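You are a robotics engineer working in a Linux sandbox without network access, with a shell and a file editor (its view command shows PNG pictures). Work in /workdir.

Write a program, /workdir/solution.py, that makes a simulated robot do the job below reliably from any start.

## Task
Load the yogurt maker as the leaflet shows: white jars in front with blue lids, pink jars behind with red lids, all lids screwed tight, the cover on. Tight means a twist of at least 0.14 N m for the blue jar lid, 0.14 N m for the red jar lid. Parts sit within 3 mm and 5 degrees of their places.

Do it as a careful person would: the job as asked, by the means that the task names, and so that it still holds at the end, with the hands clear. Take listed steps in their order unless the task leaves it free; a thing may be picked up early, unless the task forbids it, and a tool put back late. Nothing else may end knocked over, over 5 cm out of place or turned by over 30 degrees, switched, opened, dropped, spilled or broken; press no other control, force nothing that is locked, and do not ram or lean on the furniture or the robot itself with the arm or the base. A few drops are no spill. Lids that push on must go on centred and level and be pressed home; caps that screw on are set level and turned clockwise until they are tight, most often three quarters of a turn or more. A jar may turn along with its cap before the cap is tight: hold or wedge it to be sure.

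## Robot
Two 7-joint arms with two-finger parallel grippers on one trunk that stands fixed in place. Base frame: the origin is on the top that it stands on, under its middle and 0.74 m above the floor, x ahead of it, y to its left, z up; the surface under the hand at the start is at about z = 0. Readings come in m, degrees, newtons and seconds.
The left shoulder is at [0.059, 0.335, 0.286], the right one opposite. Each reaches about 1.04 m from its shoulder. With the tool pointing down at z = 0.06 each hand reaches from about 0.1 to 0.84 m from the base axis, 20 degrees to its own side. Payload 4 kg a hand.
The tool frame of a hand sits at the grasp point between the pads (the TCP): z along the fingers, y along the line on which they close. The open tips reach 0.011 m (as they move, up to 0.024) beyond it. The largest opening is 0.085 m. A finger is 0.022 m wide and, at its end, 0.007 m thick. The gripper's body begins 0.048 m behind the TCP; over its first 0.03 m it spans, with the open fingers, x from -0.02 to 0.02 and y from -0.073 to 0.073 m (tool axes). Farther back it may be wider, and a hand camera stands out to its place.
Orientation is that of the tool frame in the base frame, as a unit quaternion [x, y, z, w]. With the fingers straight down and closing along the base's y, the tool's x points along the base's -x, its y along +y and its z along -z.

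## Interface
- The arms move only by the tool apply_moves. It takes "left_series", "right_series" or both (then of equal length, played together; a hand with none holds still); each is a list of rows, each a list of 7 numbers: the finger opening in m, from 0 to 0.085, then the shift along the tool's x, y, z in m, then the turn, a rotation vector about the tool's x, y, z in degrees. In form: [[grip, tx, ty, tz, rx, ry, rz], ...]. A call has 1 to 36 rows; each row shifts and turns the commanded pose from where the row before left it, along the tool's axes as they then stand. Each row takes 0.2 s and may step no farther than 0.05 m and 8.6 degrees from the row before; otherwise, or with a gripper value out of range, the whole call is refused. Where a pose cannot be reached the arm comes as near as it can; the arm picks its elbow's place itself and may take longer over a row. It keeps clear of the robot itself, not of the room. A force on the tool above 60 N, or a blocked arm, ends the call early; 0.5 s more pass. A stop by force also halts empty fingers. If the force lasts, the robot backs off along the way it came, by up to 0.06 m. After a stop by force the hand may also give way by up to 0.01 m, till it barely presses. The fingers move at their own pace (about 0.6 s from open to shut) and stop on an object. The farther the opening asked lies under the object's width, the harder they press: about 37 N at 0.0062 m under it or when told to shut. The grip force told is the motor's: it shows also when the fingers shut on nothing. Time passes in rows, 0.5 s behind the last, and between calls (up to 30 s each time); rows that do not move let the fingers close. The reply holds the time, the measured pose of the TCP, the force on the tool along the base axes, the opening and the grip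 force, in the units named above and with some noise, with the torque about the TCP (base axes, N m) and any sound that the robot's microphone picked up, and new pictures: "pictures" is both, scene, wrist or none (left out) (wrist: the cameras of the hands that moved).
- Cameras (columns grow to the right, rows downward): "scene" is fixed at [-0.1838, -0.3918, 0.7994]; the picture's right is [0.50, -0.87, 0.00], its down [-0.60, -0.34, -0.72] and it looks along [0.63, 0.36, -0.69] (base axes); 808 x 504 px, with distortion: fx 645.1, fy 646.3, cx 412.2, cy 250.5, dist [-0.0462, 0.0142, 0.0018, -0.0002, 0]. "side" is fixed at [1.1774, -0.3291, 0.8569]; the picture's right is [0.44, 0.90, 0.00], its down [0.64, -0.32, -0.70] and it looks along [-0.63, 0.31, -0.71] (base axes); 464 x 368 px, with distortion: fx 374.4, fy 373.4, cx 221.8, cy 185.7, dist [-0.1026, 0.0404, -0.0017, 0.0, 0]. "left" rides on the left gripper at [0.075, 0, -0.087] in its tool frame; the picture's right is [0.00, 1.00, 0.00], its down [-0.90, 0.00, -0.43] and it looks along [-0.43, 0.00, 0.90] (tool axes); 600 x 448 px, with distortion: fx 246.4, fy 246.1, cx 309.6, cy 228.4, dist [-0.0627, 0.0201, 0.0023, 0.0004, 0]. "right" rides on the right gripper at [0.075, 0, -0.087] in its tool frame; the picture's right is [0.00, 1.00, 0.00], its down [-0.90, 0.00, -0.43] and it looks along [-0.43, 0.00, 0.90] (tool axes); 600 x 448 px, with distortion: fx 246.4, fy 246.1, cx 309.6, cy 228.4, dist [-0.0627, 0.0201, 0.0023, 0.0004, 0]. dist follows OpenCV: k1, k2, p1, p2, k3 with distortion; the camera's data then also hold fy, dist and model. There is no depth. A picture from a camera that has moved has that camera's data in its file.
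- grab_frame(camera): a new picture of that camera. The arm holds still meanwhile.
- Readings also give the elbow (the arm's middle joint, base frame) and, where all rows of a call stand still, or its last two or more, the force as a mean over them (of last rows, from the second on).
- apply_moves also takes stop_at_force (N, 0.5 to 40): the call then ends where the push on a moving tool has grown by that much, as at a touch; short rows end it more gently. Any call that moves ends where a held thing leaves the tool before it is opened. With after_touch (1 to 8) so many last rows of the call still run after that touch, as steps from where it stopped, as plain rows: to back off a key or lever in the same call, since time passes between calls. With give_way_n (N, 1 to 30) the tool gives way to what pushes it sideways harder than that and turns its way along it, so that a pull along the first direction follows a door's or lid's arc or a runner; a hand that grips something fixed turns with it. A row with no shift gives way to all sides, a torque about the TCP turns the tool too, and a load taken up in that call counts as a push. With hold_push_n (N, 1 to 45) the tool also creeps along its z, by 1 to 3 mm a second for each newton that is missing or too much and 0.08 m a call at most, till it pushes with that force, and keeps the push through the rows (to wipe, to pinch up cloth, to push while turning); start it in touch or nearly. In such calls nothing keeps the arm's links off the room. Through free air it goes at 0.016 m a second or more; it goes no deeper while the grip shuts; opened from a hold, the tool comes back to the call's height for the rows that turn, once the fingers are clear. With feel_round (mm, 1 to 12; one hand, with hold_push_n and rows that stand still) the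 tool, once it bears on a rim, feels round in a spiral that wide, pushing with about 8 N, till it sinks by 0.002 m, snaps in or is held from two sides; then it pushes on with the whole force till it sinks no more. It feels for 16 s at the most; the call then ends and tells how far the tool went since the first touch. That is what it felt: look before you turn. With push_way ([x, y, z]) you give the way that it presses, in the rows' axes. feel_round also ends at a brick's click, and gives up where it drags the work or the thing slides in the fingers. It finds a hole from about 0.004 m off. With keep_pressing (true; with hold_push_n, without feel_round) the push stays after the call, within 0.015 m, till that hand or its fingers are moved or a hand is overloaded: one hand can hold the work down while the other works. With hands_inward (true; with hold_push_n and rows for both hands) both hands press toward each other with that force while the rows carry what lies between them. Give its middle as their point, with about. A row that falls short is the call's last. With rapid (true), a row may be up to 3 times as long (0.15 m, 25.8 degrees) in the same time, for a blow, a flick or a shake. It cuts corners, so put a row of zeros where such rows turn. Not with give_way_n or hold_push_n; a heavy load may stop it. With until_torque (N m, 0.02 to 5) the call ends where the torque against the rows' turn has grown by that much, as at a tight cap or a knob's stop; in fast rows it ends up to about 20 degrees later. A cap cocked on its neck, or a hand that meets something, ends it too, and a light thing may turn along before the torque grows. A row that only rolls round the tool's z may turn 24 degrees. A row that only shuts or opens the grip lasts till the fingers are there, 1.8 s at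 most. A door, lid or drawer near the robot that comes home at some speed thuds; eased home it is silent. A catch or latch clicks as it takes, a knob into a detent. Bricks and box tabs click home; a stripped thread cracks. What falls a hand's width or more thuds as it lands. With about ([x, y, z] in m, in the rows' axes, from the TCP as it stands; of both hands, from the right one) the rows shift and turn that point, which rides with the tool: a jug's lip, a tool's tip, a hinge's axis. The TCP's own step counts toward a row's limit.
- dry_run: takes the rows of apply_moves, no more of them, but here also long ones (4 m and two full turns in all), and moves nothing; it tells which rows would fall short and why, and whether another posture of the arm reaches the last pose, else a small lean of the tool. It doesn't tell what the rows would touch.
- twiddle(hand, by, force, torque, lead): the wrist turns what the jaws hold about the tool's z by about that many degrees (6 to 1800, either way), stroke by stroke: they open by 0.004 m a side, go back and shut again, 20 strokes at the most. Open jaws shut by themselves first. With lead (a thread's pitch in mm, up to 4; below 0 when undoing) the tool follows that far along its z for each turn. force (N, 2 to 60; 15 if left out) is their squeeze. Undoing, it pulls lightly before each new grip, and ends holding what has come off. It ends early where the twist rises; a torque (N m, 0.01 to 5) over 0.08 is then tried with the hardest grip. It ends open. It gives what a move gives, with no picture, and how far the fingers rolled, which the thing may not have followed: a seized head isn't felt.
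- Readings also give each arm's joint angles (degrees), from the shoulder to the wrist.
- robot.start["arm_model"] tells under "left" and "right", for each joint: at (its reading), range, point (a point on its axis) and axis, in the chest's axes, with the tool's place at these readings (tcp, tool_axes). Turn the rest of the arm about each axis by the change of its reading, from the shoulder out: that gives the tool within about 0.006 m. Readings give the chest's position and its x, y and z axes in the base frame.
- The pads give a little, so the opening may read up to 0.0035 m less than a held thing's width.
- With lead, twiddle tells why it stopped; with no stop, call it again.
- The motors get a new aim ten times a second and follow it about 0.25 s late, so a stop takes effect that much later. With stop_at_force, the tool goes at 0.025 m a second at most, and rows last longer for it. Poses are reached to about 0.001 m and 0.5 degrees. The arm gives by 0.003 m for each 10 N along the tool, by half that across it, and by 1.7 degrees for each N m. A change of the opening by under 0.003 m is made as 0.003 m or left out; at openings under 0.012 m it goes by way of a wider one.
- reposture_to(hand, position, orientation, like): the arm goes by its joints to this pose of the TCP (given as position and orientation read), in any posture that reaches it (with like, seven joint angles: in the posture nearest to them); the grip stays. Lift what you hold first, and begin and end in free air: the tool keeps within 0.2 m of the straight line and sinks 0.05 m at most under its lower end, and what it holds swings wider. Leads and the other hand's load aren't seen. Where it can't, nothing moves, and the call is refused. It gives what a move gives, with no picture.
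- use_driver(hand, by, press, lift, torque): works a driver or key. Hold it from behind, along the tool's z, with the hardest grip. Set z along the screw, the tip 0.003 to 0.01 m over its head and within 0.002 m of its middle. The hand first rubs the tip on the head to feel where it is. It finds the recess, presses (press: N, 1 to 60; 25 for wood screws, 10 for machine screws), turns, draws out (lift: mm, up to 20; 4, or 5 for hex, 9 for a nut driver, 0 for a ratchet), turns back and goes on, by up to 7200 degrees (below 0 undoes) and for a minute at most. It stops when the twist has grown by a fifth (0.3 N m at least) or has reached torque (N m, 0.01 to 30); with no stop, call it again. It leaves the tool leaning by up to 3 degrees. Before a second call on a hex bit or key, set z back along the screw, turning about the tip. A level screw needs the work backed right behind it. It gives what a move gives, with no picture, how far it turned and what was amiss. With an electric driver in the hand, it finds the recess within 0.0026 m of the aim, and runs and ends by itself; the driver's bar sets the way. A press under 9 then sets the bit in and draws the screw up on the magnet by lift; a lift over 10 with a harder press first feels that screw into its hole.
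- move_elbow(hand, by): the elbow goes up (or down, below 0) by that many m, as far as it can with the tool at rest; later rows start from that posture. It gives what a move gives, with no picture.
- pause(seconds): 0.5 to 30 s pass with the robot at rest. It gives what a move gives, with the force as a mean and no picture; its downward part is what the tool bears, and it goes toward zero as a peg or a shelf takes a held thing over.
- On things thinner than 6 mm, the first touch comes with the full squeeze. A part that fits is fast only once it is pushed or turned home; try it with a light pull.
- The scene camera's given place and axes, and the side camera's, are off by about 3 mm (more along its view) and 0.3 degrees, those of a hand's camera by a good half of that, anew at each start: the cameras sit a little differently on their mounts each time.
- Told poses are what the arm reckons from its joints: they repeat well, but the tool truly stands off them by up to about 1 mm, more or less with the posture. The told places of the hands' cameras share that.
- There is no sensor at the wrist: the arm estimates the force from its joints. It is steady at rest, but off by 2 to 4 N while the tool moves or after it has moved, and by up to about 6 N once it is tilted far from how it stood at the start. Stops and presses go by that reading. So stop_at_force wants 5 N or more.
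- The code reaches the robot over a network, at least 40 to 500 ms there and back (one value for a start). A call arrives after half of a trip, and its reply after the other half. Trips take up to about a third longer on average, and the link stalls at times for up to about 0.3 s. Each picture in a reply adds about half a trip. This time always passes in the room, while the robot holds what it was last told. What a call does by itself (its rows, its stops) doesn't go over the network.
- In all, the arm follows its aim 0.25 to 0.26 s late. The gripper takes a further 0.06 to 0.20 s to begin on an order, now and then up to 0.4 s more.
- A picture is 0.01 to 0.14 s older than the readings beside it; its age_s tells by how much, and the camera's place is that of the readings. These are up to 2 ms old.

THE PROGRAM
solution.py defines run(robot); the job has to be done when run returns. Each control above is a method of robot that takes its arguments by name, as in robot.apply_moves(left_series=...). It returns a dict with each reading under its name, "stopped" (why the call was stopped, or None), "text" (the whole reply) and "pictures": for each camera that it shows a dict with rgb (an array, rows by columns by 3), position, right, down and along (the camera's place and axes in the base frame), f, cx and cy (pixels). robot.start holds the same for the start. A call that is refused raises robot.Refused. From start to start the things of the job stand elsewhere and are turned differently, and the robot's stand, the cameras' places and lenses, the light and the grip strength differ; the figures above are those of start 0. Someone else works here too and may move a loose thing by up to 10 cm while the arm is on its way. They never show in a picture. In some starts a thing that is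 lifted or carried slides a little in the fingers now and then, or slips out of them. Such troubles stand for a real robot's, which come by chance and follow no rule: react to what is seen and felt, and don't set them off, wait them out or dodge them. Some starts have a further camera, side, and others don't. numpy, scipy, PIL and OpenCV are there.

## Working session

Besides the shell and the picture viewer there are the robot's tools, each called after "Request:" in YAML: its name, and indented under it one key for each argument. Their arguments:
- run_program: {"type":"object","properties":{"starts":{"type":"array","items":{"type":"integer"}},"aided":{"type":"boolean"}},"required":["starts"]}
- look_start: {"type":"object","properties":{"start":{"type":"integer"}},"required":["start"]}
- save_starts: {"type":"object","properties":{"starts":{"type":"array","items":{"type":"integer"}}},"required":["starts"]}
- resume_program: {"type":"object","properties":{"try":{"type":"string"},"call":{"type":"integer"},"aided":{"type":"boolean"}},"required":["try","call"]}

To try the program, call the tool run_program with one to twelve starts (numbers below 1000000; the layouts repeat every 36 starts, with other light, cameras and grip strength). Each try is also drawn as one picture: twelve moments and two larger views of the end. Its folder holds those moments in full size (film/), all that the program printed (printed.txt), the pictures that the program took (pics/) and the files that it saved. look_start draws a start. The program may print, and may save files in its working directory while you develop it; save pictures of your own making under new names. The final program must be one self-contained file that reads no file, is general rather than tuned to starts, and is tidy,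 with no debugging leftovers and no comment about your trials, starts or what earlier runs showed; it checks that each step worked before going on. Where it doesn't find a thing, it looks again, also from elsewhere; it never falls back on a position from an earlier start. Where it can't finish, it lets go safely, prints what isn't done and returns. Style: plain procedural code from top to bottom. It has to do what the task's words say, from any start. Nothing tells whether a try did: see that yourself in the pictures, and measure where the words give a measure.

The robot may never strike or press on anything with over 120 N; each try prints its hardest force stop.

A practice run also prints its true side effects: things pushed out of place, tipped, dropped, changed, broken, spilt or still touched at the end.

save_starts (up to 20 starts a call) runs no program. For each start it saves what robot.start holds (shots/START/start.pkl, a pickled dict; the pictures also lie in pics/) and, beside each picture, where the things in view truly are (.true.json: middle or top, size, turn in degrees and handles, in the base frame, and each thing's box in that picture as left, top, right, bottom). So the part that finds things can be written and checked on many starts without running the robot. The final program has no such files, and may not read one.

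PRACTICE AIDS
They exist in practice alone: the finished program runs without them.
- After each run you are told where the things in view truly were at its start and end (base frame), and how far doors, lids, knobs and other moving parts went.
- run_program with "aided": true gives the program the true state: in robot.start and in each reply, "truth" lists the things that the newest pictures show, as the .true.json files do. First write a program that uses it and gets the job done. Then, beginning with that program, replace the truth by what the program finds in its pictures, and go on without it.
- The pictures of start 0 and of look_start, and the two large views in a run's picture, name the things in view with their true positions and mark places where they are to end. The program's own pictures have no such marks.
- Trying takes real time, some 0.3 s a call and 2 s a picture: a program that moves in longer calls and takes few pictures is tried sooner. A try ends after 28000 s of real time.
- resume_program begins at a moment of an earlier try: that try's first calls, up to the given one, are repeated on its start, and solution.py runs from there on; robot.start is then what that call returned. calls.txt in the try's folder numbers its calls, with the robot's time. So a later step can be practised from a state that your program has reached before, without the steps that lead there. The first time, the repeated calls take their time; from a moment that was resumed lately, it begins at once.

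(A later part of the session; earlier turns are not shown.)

Request:
run_program:
  starts: [407,409,411,412,414,415,416,418,420,421,423,427]

```text
start 407: the program ran to its end; ended at 1327 s after 553 calls; force stops 0; side effects: none; picture: runs/058_start407/film.png
truly, at the start (base frame, m): yogurt maker base middle [0.583, 0.05, 0.027], turned 1.0 degrees; white yogurt jar middle [0.386, 0.003, 0.033], turned 4.0 degrees; white yogurt jar middle [0.345, 0.18, 0.033], turned 16.0 degrees; white yogurt jar middle [0.224, -0.086, 0.033], turned -4.0 degrees; pink yogurt jar middle [0.364, 0.097, 0.033], turned 4.0 degrees; pink yogurt jar middle [0.29, -0.005, 0.033], turned -12.0 degrees; pink yogurt jar middle [0.188, 0.023, 0.033], turned 33.0 degrees; clear cover middle [0.901, 0.076, 0.039], turned 11.0 degrees; blue jar lid middle [0.487, -0.134, 0.007], turned 29.0 degrees; blue jar lid middle [0.651, -0.132, 0.007], turned -10.0 degrees; blue jar lid middle [0.834, -0.078, 0.007], turned -99.0 degrees; red jar lid middle [0.574, -0.1, 0.007], turned 0.0 degrees; red jar lid middle [0.752, -0.112, 0.007], turned 1.0 degrees; red jar lid middle [0.893, -0.191, 0.007], turned -15.0 degrees; yogurt maker leaflet middle [0.648, 0.322, 0.133], turned -6.0 degrees
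truly, at the end (base frame, m): yogurt maker base middle [0.584, 0.05, 0.027], turned 1.0 degrees; white yogurt jar middle [0.584, 0.012, 0.051], turned 76.0 degrees; white yogurt jar middle [0.508, 0.01, 0.051], turned 92.0 degrees; white yogurt jar middle [0.661, 0.014, 0.051], turned 112.0 degrees; pink yogurt jar middle [0.659, 0.09, 0.051], turned -173.0 degrees; pink yogurt jar middle [0.582, 0.088, 0.051], turned 113.0 degrees; pink yogurt jar middle [0.507, 0.087, 0.051], turned 21.0 degrees; clear cover middle [0.582, 0.051, 0.085], turned 1.0 degrees; blue jar lid middle [0.661, 0.014, 0.079], turned 71.0 degrees; blue jar lid middle [0.584, 0.012, 0.079], turned -4.0 degrees; blue jar lid middle [0.508, 0.01, 0.079], turned -99.0 degrees; red jar lid middle [0.659, 0.09, 0.079], turned 102.0 degrees; red jar lid middle [0.582, 0.088, 0.079], turned 44.0 degrees; red jar lid middle [0.507, 0.087, 0.079], turned -147.0 degrees

start 409: the program ran to its end; ended at 1370 s after 591 calls; force stops 0; side effects: none; picture: runs/058_start409/film.png
truly, at the start (base frame, m): yogurt maker base middle [0.55, 0.085, 0.027], turned -2.0 degrees; white yogurt jar middle [0.351, -0.111, 0.033], turned -10.0 degrees; white yogurt jar middle [0.335, 0.166, 0.033], turned -22.0 degrees; white yogurt jar middle [0.182, -0.034, 0.033], turned 34.0 degrees; pink yogurt jar middle [0.35, 0.028, 0.033], turned 24.0 degrees; pink yogurt jar middle [0.267, -0.026, 0.033], turned 1.0 degrees; pink yogurt jar middle [0.163, 0.052, 0.033], turned -2.0 degrees; clear cover middle [0.836, 0.088, 0.039], turned -6.0 degrees; blue jar lid middle [0.442, -0.133, 0.007], turned -6.0 degrees; blue jar lid middle [0.603, -0.076, 0.007], turned -4.0 degrees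; blue jar lid middle [0.67, -0.205, 0.007], turned -67.0 degrees; red jar lid middle [0.526, -0.079, 0.007], turned 2.0 degrees; red jar lid middle [0.678, -0.1, 0.007], turned 176.0 degrees; red jar lid middle [0.797, -0.198, 0.007], turned 14.0 degrees; yogurt maker leaflet middle [0.582, 0.322, 0.133], turned -2.0 degrees
truly, at the end (base frame, m): yogurt maker base middle [0.551, 0.085, 0.027], turned -2.0 degrees; white yogurt jar middle [0.625, 0.045, 0.051], turned 47.0 degrees; white yogurt jar middle [0.474, 0.05, 0.051], turned 34.0 degrees; white yogurt jar middle [0.55, 0.048, 0.051], turned 109.0 degrees; pink yogurt jar middle [0.628, 0.121, 0.051], turned 137.0 degrees; pink yogurt jar middle [0.552, 0.124, 0.051], turned 115.0 degrees; pink yogurt jar middle [0.476, 0.127, 0.051], turned 179.0 degrees; clear cover middle [0.552, 0.085, 0.085], turned -2.0 degrees; blue jar lid middle [0.625, 0.045, 0.079], turned -16.0 degrees; blue jar lid middle [0.55, 0.048, 0.079], turned 4.0 degrees; blue jar lid middle [0.474, 0.05, 0.079], turned -51.0 degrees; red jar lid middle [0.552, 0.124, 0.079], turned 109.0 degrees; red jar lid middle [0.628, 0.121, 0.079], turned -146.0 degrees; red jar lid middle [0.476, 0.127, 0.079], turned 23.0 degrees

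start 411: the program ran to its end; ended at 1306 s after 565 calls; force stops 0; side effects: none; picture: runs/058_start411/film.png
truly, at the start (base frame, m): yogurt maker base middle [0.537, 0.035, 0.027], turned 4.0 degrees; white yogurt jar middle [0.337, -0.102, 0.033], turned 5.0 degrees; white yogurt jar middle [0.24, 0.134, 0.033], turned 1.0 degrees; white yogurt jar middle [0.186, -0.202, 0.033], turned -13.0 degrees; pink yogurt jar middle [0.312, 0.029, 0.033], turned 16.0 degrees; pink yogurt jar middle [0.26, -0.066, 0.033], turned -4.0 degrees; pink yogurt jar middle [0.229, 0.031, 0.033], turned 10.0 degrees; clear cover middle [0.884, 0.038, 0.039], turned -6.0 degrees; blue jar lid middle [0.434, -0.168, 0.007], turned 0.0 degrees; blue jar lid middle [0.602, -0.183, 0.007], turned 168.0 degrees; blue jar lid middle [0.778, -0.177, 0.007], turned 154.0 degrees; red jar lid middle [0.52, -0.16, 0.007], turned 17.0 degrees; red jar lid middle [0.686, -0.129, 0.007], turned 8.0 degrees; red jar lid middle [0.88, -0.113, 0.007], turned 137.0 degrees; yogurt maker leaflet middle [0.506, 0.253, 0.133], turned 0.0 degrees
truly, at the end (base frame, m): yogurt maker base middle [0.537, 0.036, 0.027], turned 4.0 degrees; white yogurt jar middle [0.615, 0.004, 0.051], turned 100.0 degrees; white yogurt jar middle [0.463, -0.007, 0.051], turned 92.0 degrees; white yogurt jar middle [0.538, -0.002, 0.051], turned 111.0 degrees; pink yogurt jar middle [0.611, 0.08, 0.051], turned 55.0 degrees; pink yogurt jar middle [0.459, 0.07, 0.051], turned 108.0 degrees; pink yogurt jar middle [0.533, 0.074, 0.051], turned 108.0 degrees; clear cover middle [0.538, 0.036, 0.085], turned 4.0 degrees; blue jar lid middle [0.538, -0.002, 0.079], turned 33.0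 degrees; blue jar lid middle [0.615, 0.004, 0.079], turned -141.0 degrees; blue jar lid middle [0.463, -0.007, 0.079], turned -137.0 degrees; red jar lid middle [0.611, 0.08, 0.079], turned 21.0 degrees; red jar lid middle [0.533, 0.074, 0.079], turned 92.0 degrees; red jar lid middle [0.459, 0.07, 0.079], turned 121.0 degrees; yogurt maker leaflet middle [0.506, 0.253, 0.133], turned 0.0 degrees

start 412: the program ran to its end; ended at 1231 s after 595 calls; force stops 0; side effects: none; picture: runs/058_start412/film.png
truly, at the start (base frame, m): yogurt maker base middle [0.616, 0.07, 0.027], turned -1.0 degrees; white yogurt jar middle [0.386, -0.071, 0.033], turned 3.0 degrees; white yogurt jar middle [0.322, 0.128, 0.033], turned -21.0 degrees; white yogurt jar middle [0.235, -0.082, 0.033], turned -23.0 degrees; pink yogurt jar middle [0.43, 0.166, 0.033], turned 13.0 degrees; pink yogurt jar middle [0.326, 0.025, 0.033], turned 34.0 degrees; pink yogurt jar middle [0.199, 0.098, 0.033], turned -14.0 degrees; clear cover middle [0.929, 0.062, 0.039], turned -8.0 degrees; blue jar lid middle [0.602, -0.191, 0.007], turned -101.0 degrees; blue jar lid middle [0.674, -0.096, 0.007], turned 27.0 degrees; blue jar lid middle [0.732, -0.216, 0.007], turned 16.0 degrees; red jar lid middle [0.556, -0.083, 0.007], turned 17.0 degrees; red jar lid middle [0.785, -0.115, 0.007], turned 99.0 degrees; red jar lid middle [0.907, -0.179, 0.007], turned 24.0 degrees; yogurt maker leaflet middle [0.551, 0.329, 0.133], turned -1.0 degrees
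truly, at the end (base frame, m): yogurt maker base middle [0.617, 0.071, 0.027], turned -1.0 degrees; white yogurt jar middle [0.692, 0.032, 0.051], turned 76.0 degrees; white yogurt jar middle [0.539, 0.034, 0.051], turned 91.0 degrees; white yogurt jar middle [0.615, 0.033, 0.051], turned 150.0 degrees; pink yogurt jar middle [0.617, 0.11, 0.051], turned 141.0 degrees; pink yogurt jar middle [0.694, 0.108, 0.051], turned -148.0 degrees; pink yogurt jar middle [0.541, 0.111, 0.051], turned 165.0 degrees; clear cover middle [0.616, 0.072, 0.085], turned -1.0 degrees; blue jar lid middle [0.692, 0.032, 0.079], turned -91.0 degrees; blue jar lid middle [0.539, 0.034, 0.079], turned 43.0 degrees; blue jar lid middle [0.615, 0.033, 0.079], turned 128.0 degrees; red jar lid middle [0.694, 0.108, 0.079], turned 124.0 degrees; red jar lid middle [0.541, 0.111, 0.079], turned 135.0 degrees; red jar lid middle [0.617, 0.11, 0.079], turned 62.0 degrees; yogurt maker leaflet middle [0.551, 0.329, 0.133], turned -1.0 degrees

start 414: the program ran to its end; ended at 1286 s after 608 calls; force stops 0; side effects: none; picture: runs/058_start414/film.png
truly, at the start (base frame, m): yogurt maker base middle [0.428, 0.013, 0.027], turned -1.0 degrees; white yogurt jar middle [0.247, -0.053, 0.033], turned -3.0 degrees; white yogurt jar middle [0.181, 0.11, 0.033], turned -4.0 degrees; white yogurt jar middle [0.167, -0.188, 0.033], turned 12.0 degrees; pink yogurt jar middle [0.248, 0.032, 0.033], turned -5.0 degrees; pink yogurt jar middle [0.16, -0.003, 0.033], turned -22.0 degrees; pink yogurt jar middle [0.052, -0.115, 0.033], turned 39.0 degrees; clear cover middle [0.804, 0.006, 0.039], turned -168.0 degrees; blue jar lid middle [0.43, -0.243, 0.007], turned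 102.0 degrees; blue jar lid middle [0.511, -0.148, 0.007], turned 5.0 degrees; blue jar lid middle [0.619, -0.238, 0.007], turned 27.0 degrees; red jar lid middle [0.35, -0.151, 0.007], turned 20.0 degrees; red jar lid middle [0.616, -0.024, 0.007], turned -85.0 degrees; red jar lid middle [0.701, -0.156, 0.007], turned 0.0 degrees; yogurt maker leaflet middle [0.455, 0.259, 0.133], turned -2.0 degrees
truly, at the end (base frame, m): yogurt maker base middle [0.429, 0.013, 0.027], turned -1.0 degrees; white yogurt jar middle [0.429, -0.024, 0.051], turned 120.0 degrees; white yogurt jar middle [0.504, -0.025, 0.051], turned 91.0 degrees; white yogurt jar middle [0.351, -0.023, 0.051], turned 103.0 degrees; pink yogurt jar middle [0.353, 0.053, 0.051], turned 96.0 degrees; pink yogurt jar middle [0.506, 0.051, 0.051], turned 89.0 degrees; pink yogurt jar middle [0.43, 0.052, 0.051], turned 174.0 degrees; clear cover middle [0.43, 0.012, 0.085], turned 179.0 degrees; blue jar lid middle [0.429, -0.024, 0.079], turned 110.0 degrees; blue jar lid middle [0.504, -0.025, 0.079], turned 27.0 degrees; blue jar lid middle [0.351, -0.023, 0.079], turned 59.0 degrees; red jar lid middle [0.506, 0.051, 0.079], turned 101.0 degrees; red jar lid middle [0.43, 0.052, 0.079], turned -108.0 degrees; red jar lid middle [0.353, 0.053, 0.079], turned -20.0 degrees; yogurt maker leaflet middle [0.455, 0.259, 0.133], turned -2.0 degrees

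start 415: the program ran to its end; ended at 1130 s after 557 calls; force stops 0; side effects: none; picture: runs/058_start415/film.png
truly, at the start (base frame, m): yogurt maker base middle [0.59, 0.078, 0.027], turned 3.0 degrees; white yogurt jar middle [0.385, -0.074, 0.033], turned -2.0 degrees; white yogurt jar middle [0.288, 0.157, 0.033], turned 18.0 degrees; white yogurt jar middle [0.293, -0.098, 0.033], turned 5.0 degrees; pink yogurt jar middle [0.397, 0.092, 0.033], turned -4.0 degrees; pink yogurt jar middle [0.312, 0.002, 0.033], turned 13.0 degrees; pink yogurt jar middle [0.187, 0.016, 0.033], turned 27.0 degrees; clear cover middle [0.942, 0.075, 0.039], turned 2.0 degrees; blue jar lid middle [0.497, -0.12, 0.007], turned 7.0 degrees; blue jar lid middle [0.663, -0.11, 0.007], turned 16.0 degrees; blue jar lid middle [0.823, -0.084, 0.007], turned -4.0 degrees; red jar lid middle [0.577, -0.138, 0.007], turned 11.0 degrees; red jar lid middle [0.746, -0.112, 0.007], turned -11.0 degrees; red jar lid middle [0.913, -0.123, 0.007], turned -1.0 degrees; yogurt maker leaflet middle [0.575, 0.304, 0.133], turned -3.0 degrees
truly, at the end (base frame, m): yogurt maker base middle [0.591, 0.079, 0.027], turned 2.0 degrees; white yogurt jar middle [0.668, 0.045, 0.051], turned 28.0 degrees; white yogurt jar middle [0.516, 0.038, 0.051], turned -173.0 degrees; white yogurt jar middle [0.591, 0.041, 0.051], turned -152.0 degrees; pink yogurt jar middle [0.588, 0.117, 0.051], turned -173.0 degrees; pink yogurt jar middle [0.665, 0.121, 0.051], turned 154.0 degrees; pink yogurt jar middle [0.513, 0.115, 0.051], turned 163.0 degrees; clear cover middle [0.59, 0.08, 0.085], turned 2.0 degrees; blue jar lid middle [0.668, 0.045, 0.079], turned -9.0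 degrees; blue jar lid middle [0.591, 0.041, 0.079], turned 130.0 degrees; blue jar lid middle [0.516, 0.038, 0.079], turned 105.0 degrees; red jar lid middle [0.665, 0.121, 0.079], turned 9.0 degrees; red jar lid middle [0.588, 0.117, 0.079], turned 89.0 degrees; red jar lid middle [0.513, 0.115, 0.079], turned 8.0 degrees; yogurt maker leaflet middle [0.575, 0.304, 0.133], turned -3.0 degrees

start 416: the program ran to its end; ended at 1368 s after 623 calls; force stops 0; side effects: none; picture: runs/058_start416/film.png
truly, at the start (base frame, m): yogurt maker base middle [0.55, 0.095, 0.027], turned 2.0 degrees; white yogurt jar middle [0.355, -0.016, 0.033], turned 172.0 degrees; white yogurt jar middle [0.262, 0.051, 0.033], turned -8.0 degrees; white yogurt jar middle [0.185, -0.057, 0.033], turned -30.0 degrees; pink yogurt jar middle [0.36, 0.188, 0.033], turned -23.0 degrees; pink yogurt jar middle [0.353, -0.102, 0.033], turned 26.0 degrees; pink yogurt jar middle [0.172, 0.154, 0.033], turned 27.0 degrees; clear cover middle [0.83, 0.087, 0.039], turned 5.0 degrees; blue jar lid middle [0.447, -0.092, 0.007], turned -10.0 degrees; blue jar lid middle [0.608, -0.109, 0.007], turned 11.0 degrees; blue jar lid middle [0.768, -0.143, 0.007], turned 3.0 degrees; red jar lid middle [0.525, -0.095, 0.007], turned 0.0 degrees; red jar lid middle [0.69, -0.136, 0.007], turned -4.0 degrees; red jar lid middle [0.867, -0.13, 0.007], turned 6.0 degrees; yogurt maker leaflet middle [0.629, 0.334, 0.133], turned -3.0 degrees
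truly, at the end (base frame, m): yogurt maker base middle [0.55, 0.093, 0.027], turned 2.0 degrees; white yogurt jar middle [0.552, 0.056, 0.051], turned -65.0 degrees; white yogurt jar middle [0.476, 0.052, 0.051], turned 122.0 degrees; white yogurt jar middle [0.626, 0.059, 0.051], turned 153.0 degrees; pink yogurt jar middle [0.548, 0.131, 0.051], turned 112.0 degrees; pink yogurt jar middle [0.624, 0.133, 0.051], turned -144.0 degrees; pink yogurt jar middle [0.472, 0.129, 0.051], turned 4.0 degrees; clear cover middle [0.551, 0.095, 0.085], turned 2.0 degrees; blue jar lid middle [0.626, 0.059, 0.079], turned 96.0 degrees; blue jar lid middle [0.552, 0.056, 0.079], turned 105.0 degrees; blue jar lid middle [0.476, 0.052, 0.079], turned 79.0 degrees; red jar lid middle [0.624, 0.133, 0.079], turned 68.0 degrees; red jar lid middle [0.548, 0.131, 0.079], turned 26.0 degrees; red jar lid middle [0.472, 0.129, 0.079], turned -123.0 degrees

start 418: the program ran to its end; ended at 1149 s after 576 calls; force stops 0; side effects: none; picture: runs/058_start418/film.png
truly, at the start (base frame, m): yogurt maker base middle [0.495, 0.09, 0.027], turned -5.0 degrees; white yogurt jar middle [0.291, -0.069, 0.033], turned 7.0 degrees; white yogurt jar middle [0.252, 0.159, 0.033], turned -30.0 degrees; white yogurt jar middle [0.157, -0.162, 0.033], turned 29.0 degrees; pink yogurt jar middle [0.292, 0.034, 0.033], turned -2.0 degrees; pink yogurt jar middle [0.197, -0.006, 0.033], turned 33.0 degrees; pink yogurt jar middle [0.149, 0.208, 0.033], turned 28.0 degrees; clear cover middle [0.812, 0.096, 0.039], turned -8.0 degrees; blue jar lid middle [0.391, -0.099, 0.007], turned -5.0 degrees; blue jar lid middle [0.57, -0.071, 0.007], turned -6.0 degrees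; blue jar lid middle [0.665, -0.196, 0.007], turned 82.0 degrees; red jar lid middle [0.483, -0.112, 0.007], turned 8.0 degrees; red jar lid middle [0.719, -0.08, 0.007], turned 25.0 degrees; red jar lid middle [0.866, -0.07, 0.007], turned -14.0 degrees; yogurt maker leaflet middle [0.442, 0.327, 0.133], turned 2.0 degrees
truly, at the end (base frame, m): yogurt maker base middle [0.494, 0.09, 0.027], turned -4.0 degrees; white yogurt jar middle [0.566, 0.047, 0.051], turned 59.0 degrees; white yogurt jar middle [0.416, 0.059, 0.051], turned 34.0 degrees; white yogurt jar middle [0.492, 0.053, 0.051], turned 124.0 degrees; pink yogurt jar middle [0.572, 0.122, 0.051], turned 108.0 degrees; pink yogurt jar middle [0.497, 0.129, 0.051], turned -180.0 degrees; pink yogurt jar middle [0.422, 0.135, 0.051], turned 70.0 degrees; clear cover middle [0.494, 0.09, 0.085], turned -4.0 degrees; blue jar lid middle [0.492, 0.053, 0.079], turned 1.0 degrees; blue jar lid middle [0.416, 0.059, 0.079], turned 29.0 degrees; blue jar lid middle [0.566, 0.047, 0.079], turned 92.0 degrees; red jar lid middle [0.572, 0.122, 0.079], turned -11.0 degrees; red jar lid middle [0.497, 0.129, 0.079], turned 23.0 degrees; red jar lid middle [0.422, 0.135, 0.079], turned -3.0 degrees; yogurt maker leaflet middle [0.442, 0.327, 0.133], turned 2.0 degrees

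start 420: the program ran to its end; ended at 1148 s after 553 calls; force stops 0; side effects: none; picture: runs/058_start420/film.png
truly, at the start (base frame, m): yogurt maker base middle [0.583, 0.031, 0.027], turned 3.0 degrees; white yogurt jar middle [0.398, -0.051, 0.033], turned 2.0 degrees; white yogurt jar middle [0.319, 0.09, 0.033], turned 13.0 degrees; white yogurt jar middle [0.194, -0.068, 0.033], turned 19.0 degrees; pink yogurt jar middle [0.4, 0.025, 0.033], turned 0.0 degrees; pink yogurt jar middle [0.384, -0.136, 0.033], turned 3.0 degrees; pink yogurt jar middle [0.183, 0.054, 0.033], turned -4.0 degrees; clear cover middle [0.896, 0.013, 0.039], turned -15.0 degrees; blue jar lid middle [0.478, -0.187, 0.007], turned 19.0 degrees; blue jar lid middle [0.664, -0.156, 0.007], turned 0.0 degrees; blue jar lid middle [0.83, -0.16, 0.007], turned -84.0 degrees; red jar lid middle [0.583, -0.137, 0.007], turned 10.0 degrees; red jar lid middle [0.743, -0.201, 0.007], turned 10.0 degrees; red jar lid middle [0.938, -0.167, 0.007], turned -6.0 degrees; yogurt maker leaflet middle [0.651, 0.272, 0.133], turned -2.0 degrees
truly, at the end (base frame, m): yogurt maker base middle [0.583, 0.031, 0.027], turned 3.0 degrees; white yogurt jar middle [0.584, -0.006, 0.051], turned 113.0 degrees; white yogurt jar middle [0.66, -0.003, 0.051], turned 151.0 degrees; white yogurt jar middle [0.508, -0.01, 0.051], turned 109.0 degrees; pink yogurt jar middle [0.505, 0.066, 0.051], turned 120.0 degrees; pink yogurt jar middle [0.657, 0.074, 0.051], turned 156.0 degrees; pink yogurt jar middle [0.581, 0.07, 0.051], turned -40.0 degrees; clear cover middle [0.583, 0.032, 0.085], turned 2.0 degrees; blue jar lid middle [0.66, -0.003, 0.079], turned 60.0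 degrees; blue jar lid middle [0.584, -0.006, 0.079], turned 7.0 degrees; blue jar lid middle [0.508, -0.01, 0.079], turned -47.0 degrees; red jar lid middle [0.657, 0.074, 0.079], turned 52.0 degrees; red jar lid middle [0.581, 0.07, 0.079], turned -156.0 degrees; red jar lid middle [0.505, 0.066, 0.079], turned 80.0 degrees

start 421: the program ran to its end; ended at 1358 s after 584 calls; force stops 0; side effects: none; picture: runs/058_start421/film.png
truly, at the start (base frame, m): yogurt maker base middle [0.395, -0.091, 0.027], turned -55.0 degrees; white yogurt jar middle [0.162, -0.032, 0.033], turned -45.0 degrees; white yogurt jar middle [0.255, 0.205, 0.033], turned -48.0 degrees; white yogurt jar middle [0.069, -0.088, 0.033], turned -67.0 degrees; pink yogurt jar middle [0.28, 0.072, 0.033], turned -56.0 degrees; pink yogurt jar middle [0.131, 0.056, 0.033], turned -58.0 degrees; pink yogurt jar middle [0.067, 0.126, 0.033], turned -7.0 degrees; clear cover middle [0.633, -0.328, 0.039], turned -48.0 degrees; blue jar lid middle [0.192, -0.142, 0.007], turned -40.0 degrees; blue jar lid middle [0.318, -0.255, 0.007], turned -45.0 degrees; blue jar lid middle [0.457, -0.377, 0.007], turned 144.0 degrees; red jar lid middle [0.257, -0.194, 0.007], turned -53.0 degrees; red jar lid middle [0.378, -0.336, 0.007], turned -74.0 degrees; red jar lid middle [0.405, -0.461, 0.007], turned -48.0 degrees; yogurt maker leaflet middle [0.576, 0.091, 0.133], turned -42.0 degrees
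truly, at the end (base frame, m): yogurt maker base middle [0.396, -0.091, 0.027], turned -55.0 degrees; white yogurt jar middle [0.407, -0.175, 0.051], turned 35.0 degrees; white yogurt jar middle [0.322, -0.05, 0.051], turned -28.0 degrees; white yogurt jar middle [0.364, -0.112, 0.051], turned 5.0 degrees; pink yogurt jar middle [0.383, -0.007, 0.051], turned 1.0 degrees; pink yogurt jar middle [0.427, -0.069, 0.051], turned 46.0 degrees; pink yogurt jar middle [0.47, -0.132, 0.051], turned 77.0 degrees; clear cover middle [0.394, -0.091, 0.085], turned 125.0 degrees; blue jar lid middle [0.364, -0.112, 0.079], turned -33.0 degrees; blue jar lid middle [0.322, -0.05, 0.079], turned -10.0 degrees; blue jar lid middle [0.407, -0.175, 0.079], turned 113.0 degrees; red jar lid middle [0.47, -0.132, 0.079], turned -44.0 degrees; red jar lid middle [0.427, -0.069, 0.079], turned -46.0 degrees; red jar lid middle [0.383, -0.007, 0.079], turned 62.0 degrees

start 423: the program ran to its end; ended at 1203 s after 580 calls; force stops 0; side effects: none; picture: runs/058_start423/film.png
truly, at the start (base frame, m): yogurt maker base middle [0.52, 0.095, 0.027], turned -2.0 degrees; white yogurt jar middle [0.309, -0.074, 0.033], turned 23.0 degrees; white yogurt jar middle [0.249, 0.157, 0.033], turned -29.0 degrees; white yogurt jar middle [0.149, -0.126, 0.033], turned 26.0 degrees; pink yogurt jar middle [0.302, 0.075, 0.033], turned -5.0 degrees; pink yogurt jar middle [0.195, -0.036, 0.033], turned -4.0 degrees; pink yogurt jar middle [0.171, 0.07, 0.033], turned -18.0 degrees; clear cover middle [0.843, 0.055, 0.039], turned -9.0 degrees; blue jar lid middle [0.397, -0.087, 0.007], turned -4.0 degrees; blue jar lid middle [0.561, -0.109, 0.007], turned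 10.0 degrees; blue jar lid middle [0.698, -0.173, 0.007], turned 0.0 degrees; red jar lid middle [0.48, -0.145, 0.007], turned 10.0 degrees; red jar lid middle [0.689, -0.098, 0.007], turned 9.0 degrees; red jar lid middle [0.852, -0.112, 0.007], turned 6.0 degrees; yogurt maker leaflet middle [0.441, 0.318, 0.133], turned 0.0 degrees
truly, at the end (base frame, m): yogurt maker base middle [0.52, 0.095, 0.027], turned -2.0 degrees; white yogurt jar middle [0.594, 0.055, 0.051], turned 104.0 degrees; white yogurt jar middle [0.443, 0.061, 0.051], turned 31.0 degrees; white yogurt jar middle [0.518, 0.057, 0.051], turned 132.0 degrees; pink yogurt jar middle [0.522, 0.134, 0.051], turned 123.0 degrees; pink yogurt jar middle [0.597, 0.131, 0.051], turned 165.0 degrees; pink yogurt jar middle [0.446, 0.137, 0.051], turned 166.0 degrees; clear cover middle [0.522, 0.097, 0.085], turned -2.0 degrees; blue jar lid middle [0.443, 0.061, 0.079], turned -3.0 degrees; blue jar lid middle [0.594, 0.055, 0.079], turned 39.0 degrees; blue jar lid middle [0.518, 0.057, 0.079], turned 18.0 degrees; red jar lid middle [0.597, 0.131, 0.079], turned 21.0 degrees; red jar lid middle [0.522, 0.134, 0.079], turned 31.0 degrees; red jar lid middle [0.446, 0.137, 0.079], turned 51.0 degrees; yogurt maker leaflet middle [0.441, 0.318, 0.133], turned 0.0 degrees

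start 427: the program ran to its end; ended at 1436 s after 587 calls; force stops 0; side effects: none; picture: runs/058_start427/film.png
truly, at the start (base frame, m): yogurt maker base middle [0.406, -0.083, 0.027], turned -46.0 degrees; white yogurt jar middle [0.214, -0.015, 0.033], turned -45.0 degrees; white yogurt jar middle [0.316, 0.127, 0.033], turned -28.0 degrees; white yogurt jar middle [0.034, 0.113, 0.033], turned -25.0 degrees; pink yogurt jar middle [0.264, 0.061, 0.033], turned -53.0 degrees; pink yogurt jar middle [0.082, -0.054, 0.033], turned -57.0 degrees; pink yogurt jar middle [0.119, 0.063, 0.033], turned -49.0 degrees; clear cover middle [0.655, -0.319, 0.039], turned -33.0 degrees; blue jar lid middle [0.194, -0.138, 0.007], turned -150.0 degrees; blue jar lid middle [0.309, -0.279, 0.007], turned -39.0 degrees; blue jar lid middle [0.342, -0.387, 0.007], turned 136.0 degrees; red jar lid middle [0.244, -0.205, 0.007], turned -57.0 degrees; red jar lid middle [0.421, -0.328, 0.007], turned -35.0 degrees; red jar lid middle [0.457, -0.422, 0.007], turned -113.0 degrees; yogurt maker leaflet middle [0.5, 0.164, 0.133], turned -48.0 degrees
truly, at the end (base frame, m): yogurt maker base middle [0.407, -0.083, 0.027], turned -46.0 degrees; white yogurt jar middle [0.38, -0.109, 0.051], turned 85.0 degrees; white yogurt jar middle [0.328, -0.054, 0.051], turned -115.0 degrees; white yogurt jar middle [0.433, -0.163, 0.051], turned 32.0 degrees; pink yogurt jar middle [0.487, -0.111, 0.051], turned 33.0 degrees; pink yogurt jar middle [0.381, -0.001, 0.051], turned 21.0 degrees; pink yogurt jar middle [0.433, -0.057, 0.051], turned -18.0 degrees; clear cover middle [0.409, -0.083, 0.085], turned -46.0 degrees; blue jar lid middle [0.433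, -0.163, 0.079], turned -136.0 degrees; blue jar lid middle [0.38, -0.109, 0.079], turned 79.0 degrees; blue jar lid middle [0.328, -0.054, 0.079], turned -124.0 degrees; red jar lid middle [0.487, -0.111, 0.079], turned -25.0 degrees; red jar lid middle [0.381, -0.001, 0.079], turned 35.0 degrees; red jar lid middle [0.433, -0.057, 0.079], turned -111.0 degrees; yogurt maker leaflet middle [0.5, 0.164, 0.133], turned -48.0 degrees
```

```bash
cd /workdir && cmp solution.py dev/sol_058.py && echo same && wc -l solution.py && python -m py_compile solution.py && echo compiles; ls -d runs/058_* ; for d in runs/058_*; do echo "== $d"; tail -n 5 $d/printed.txt; wc -l < $d/calls.txt; done; grep -nE "open\(|np\.load|pickle|truth|imwrite|imread" solution.py
```

```text
same
1587 solution.py
compiles
runs/058_start407
runs/058_start409
runs/058_start411
runs/058_start412
runs/058_start414
runs/058_start415
runs/058_start416
runs/058_start418
runs/058_start420
runs/058_start421
runs/058_start423
runs/058_start427
== runs/058_start407
553
== runs/058_start409
591
== runs/058_start411
565
== runs/058_start412
595
== runs/058_start414
608
== runs/058_start415
557
== runs/058_start416
623
== runs/058_start418
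576
== runs/058_start420
553
== runs/058_start421
584
== runs/058_start423
580
== runs/058_start427
587
```

View /workdir/runs/058_start416/film.png

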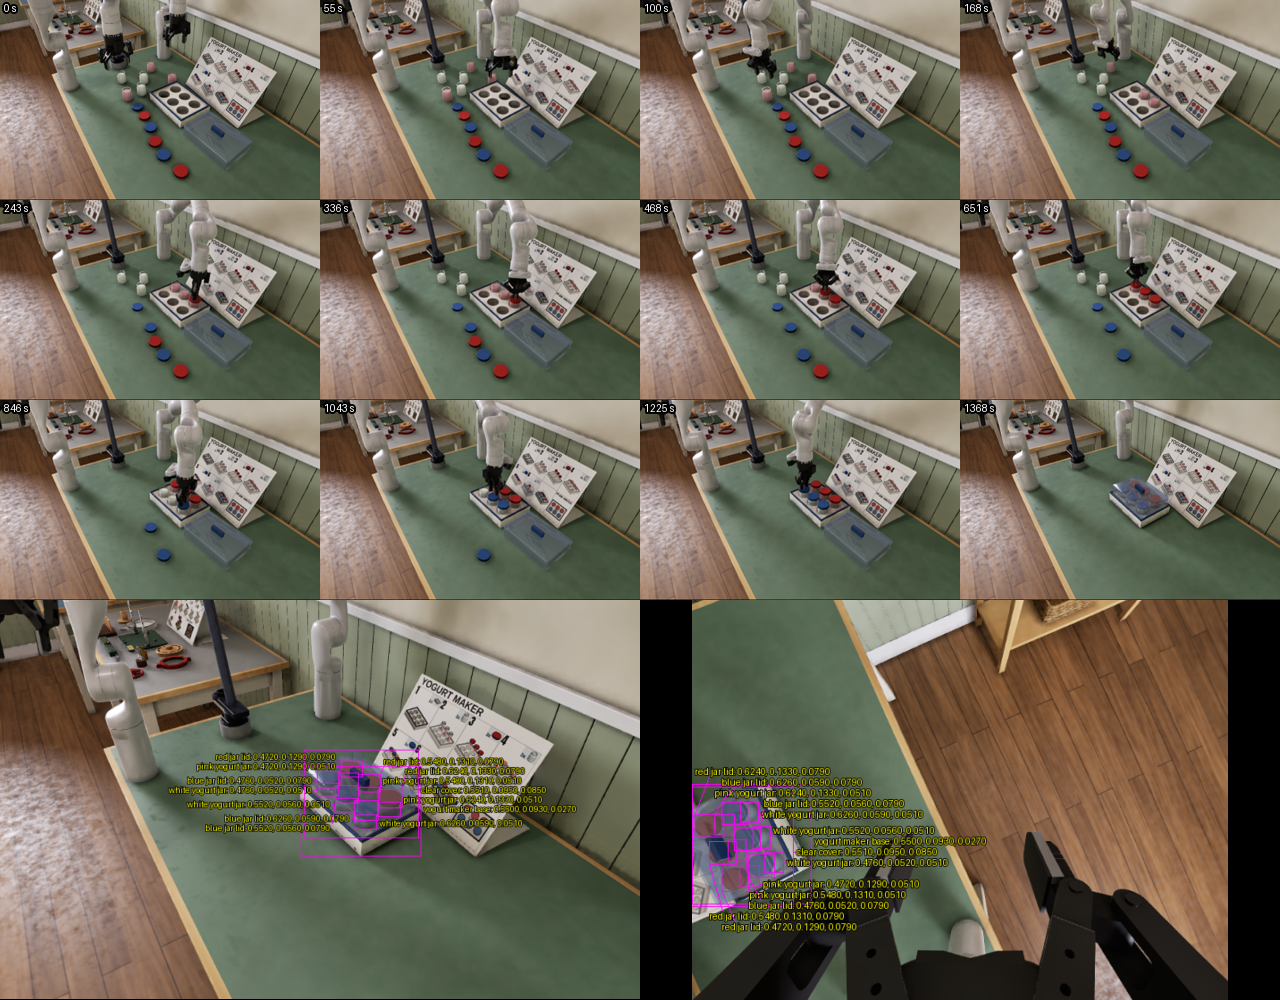

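```bash
cd /workdir && ls runs/058_start416 && head -n 12 runs/058_start416/calls.txt | cut -c1-260 && echo ... && for d in runs/058_*; do echo "== $d"; grep -ciE "slip|left the|leaves|thud|fell|drop|crack" $d/calls.txt; done; cat runs/058_*/calls.txt | sed -E 's/[-0-9.]+//g' | cut -c1-160 | sort | uniq -c | sort -rn | head -n 40
```

```text
calls.txt
film
film.png
pics
printed.txt
solution.py
1 1.1 s apply_moves
2 2.5 s apply_moves
3 4.6 s move_elbow
4 10.0 s apply_moves
5 10.2 s grab_frame
6 12.3 s apply_moves
7 12.6 s grab_frame
8 14.5 s apply_moves
9 14.7 s grab_frame
10 15.9 s move_elbow
11 18.6 s reposture_to
12 22.9 s apply_moves
...
== runs/058_start407
0
== runs/058_start409
0
== runs/058_start411
0
== runs/058_start412
0
== runs/058_start414
0
== runs/058_start415
0
== runs/058_start416
0
== runs/058_start418
0
== runs/058_start420
0
== runs/058_start421
0
== runs/058_start423
0
== runs/058_start427
0
   5924   s apply_moves
    831   s grab_frame
    185   s reposture_to
     32   s move_elbow
```

```bash
cd /workdir && grep -nE "^def " solution.py | tr '\n' ';' | cut -c1-6000; echo; sed -n '/^def run(/,$p' solution.py
```

```text
84:def spin(degrees, axis="z"):;90:def wrap(degrees, period=360.0):;94:def orientation(poses):;98:def heading_of(axes):;102:def at_height(poses, z):;108:def to_world(thing, points):;112:def shape_of(thing):;116:def apart(thing, other):;120:def found(kind):;124:def behind_leaflet(points):;134:def resting_spot(well, z):;140:def in_well(well):;144:def tool_frame(hand):;150:def pose_now(hand):;155:def downward(hand):;160:def toward_shoulder(hand, place):;165:def joints_now(hand):;169:def tip_reach(opening):;177:def read_arm(start, hand):;189:def forward(hand, joints):;204:def wrist_offset(hand, poses):;210:def elbow_up(hand, poses):;229:def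 track(hand, joints, poses):;243:def joint_room(hand, joints):;252:def hand_boxes(opening):;266:def box_edges(low, high, spacing):;273:def circle(radius, z, count):;278:def body_points(shape):;288:def load_points(hand):;298:def prism(middle, half, radius=0.0, axes=np.eye(3), margin=0.0):;303:def rod(start, end, radius, margin=0.015):;310:def thing_prisms(thing):;328:def standing_prisms(skip=()):;342:def obstacles(hand, skip=(), ahead=False):;353:def distances(points, row):;360:def gaps(hand, joints, poses, opening, prisms, loaded=True):;379:def pose_costs(hand, poses, opening, prisms):;397:def note(reading):;409:def play(hand, rows, **options):;420:def rows_through(hand, poses):;430:def follow(hand, poses, **options):;441:def spaced(poses, step):;451:def straight(hand, goal, step=0.03, **options):;458:def rise_to(hand, z):;472:def set_opening(hand, opening):;480:def way_is_clear(hand, poses, forearm_roll=100):;501:def ways(hand, goal):;520:def go_by_joints(hand, goal):;538:def raise_elbow(hand, slack):;547:def go_direct(hand, goal):;557:def travel(hand, goal):;576:def park(hand):;581:def use_hand(hand):;588:def ramp(values, zero, one):;592:def colour_maps(rgb):;619:def project(view, points):;630:def sample(plane, pixels):;634:def blank_out(mask, view, points):;641:def mount(view):;649:def make_view(hand, picture):;661:def look(hand):;667:def edge_rows(points, outward, low, high, colour):;673:def round_outline(radius, low, high, colour, middle=(0, 0)):;678:def box_outline(half, low, high, colour, count, sense=1):;689:def lying_outline(colour):;701:def outline(kind):;731:def free_mask(view, thing):;745:def find_edges(view, mask, thing, reach):;780:def robust_step(rates, misses, doubts):;791:def fit(views, thing, calibrate=False):;817:def confirm(views, thing, share=0.45, shift=0.01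):;826:def has_toppled(view, jar):;836:def is_upturned(view, lid):;847:def layer(views, colour, z, doubt=0.5):;862:def votes(views, kind):;882:def has_room(place):;888:def bare_spots(views):;896:def carry_along():;903:def search(views):;924:def survey():;940:def stray_view(view, kind):;952:def find_stray(views, kind):;976:def calibrate(hand):;990:def read_wall(view, side):;1005:def wall_poses(side, along, out):;1015:def find_front():;1032:def get_bearings():;1052:def grasp_poses(shape, place, headings, pitch):;1060:def grasp_costs(hand, shape, place, headings, pitch, opening, prisms):;1067:def best_heading(hand, shape, spot, pitch, opening, prisms):;1074:def dead_end(hand, pitch, place):;1080:def choose_grasp(thing, spot, skip=()):;1099:def holding(hand):;1106:def lower(hand, pose):;1114:def shut_on(hand, shape):;1123:def neighbours(thing):;1129:def neighbours_stay(view, thing):;1134:def looks_right(hand, thing, close, wary):;1148:def pick(hand, thing, heading, pitch, wary=False):;1178:def placing_pose(spot, z):;1188:def carry_over(spot, skip=()):;1197:def touch_rim(spot):;1210:def set_down(spot, allowed):;1230:def put_back():;1240:def see_base(hand, share=0.45):;1247:def put(hand, thing, well):;1267:def move(thing, spots):;1277:def swing_poses(shape, place, z, heading, hold):;1284:def turning_spots(thing):;1301:def drag(hand, distance, push):;1308:def turn_up(thing):;1332:def is_far(thing):;1337:def draw_nearer(thing):;1353:def make_room(thing):;1372:def lay_flat(hand, spot):;1382:def fetch_stray(kind, middle, yaw):;1402:def take_stock():;1416:def bring(kind, well, askew=None):;1445:def over_lid(hand, well, z):;1453:def reach_lid(well):;1471:def touch_lid(hand, middle, sweep):;1479:def turn_lid(hand, degrees, push):;1488:def run_down(hand, middle):;1507:def tighten(hand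, middle):;1521:def close_jar(kind, well):;1548:def distance_from_trunk(well):;1552:def withdraw():;1569:def run(robot):;

def run(robot):
    S.clear()
    S.update(robot=robot, reading=robot.start, things=[], held=None, working=None, missed=[],
             base=dict(yaw=0.0), arms={hand: read_arm(robot.start, hand) for hand in HANDS},
             opening={hand: 0.085 for hand in HANDS}, lag={hand: np.zeros(6) for hand in HANDS},
             mount={hand: np.zeros(6) for hand in HANDS})
    undone = [kind for kind, wells in STEPS for _ in wells]
    try:
        get_bearings()
        for kind, wells in STEPS:
            for well in sorted(wells, key=distance_from_trunk, reverse=True):
                if kind.endswith("lid"):
                    close_jar(kind, well)
                else:
                    bring(kind, well)
                undone.remove(kind)
    except (Trouble, robot.Refused) as trouble:
        print(f"Stopped: {trouble}. Not done: {', '.join(undone)}.")
    withdraw()
```

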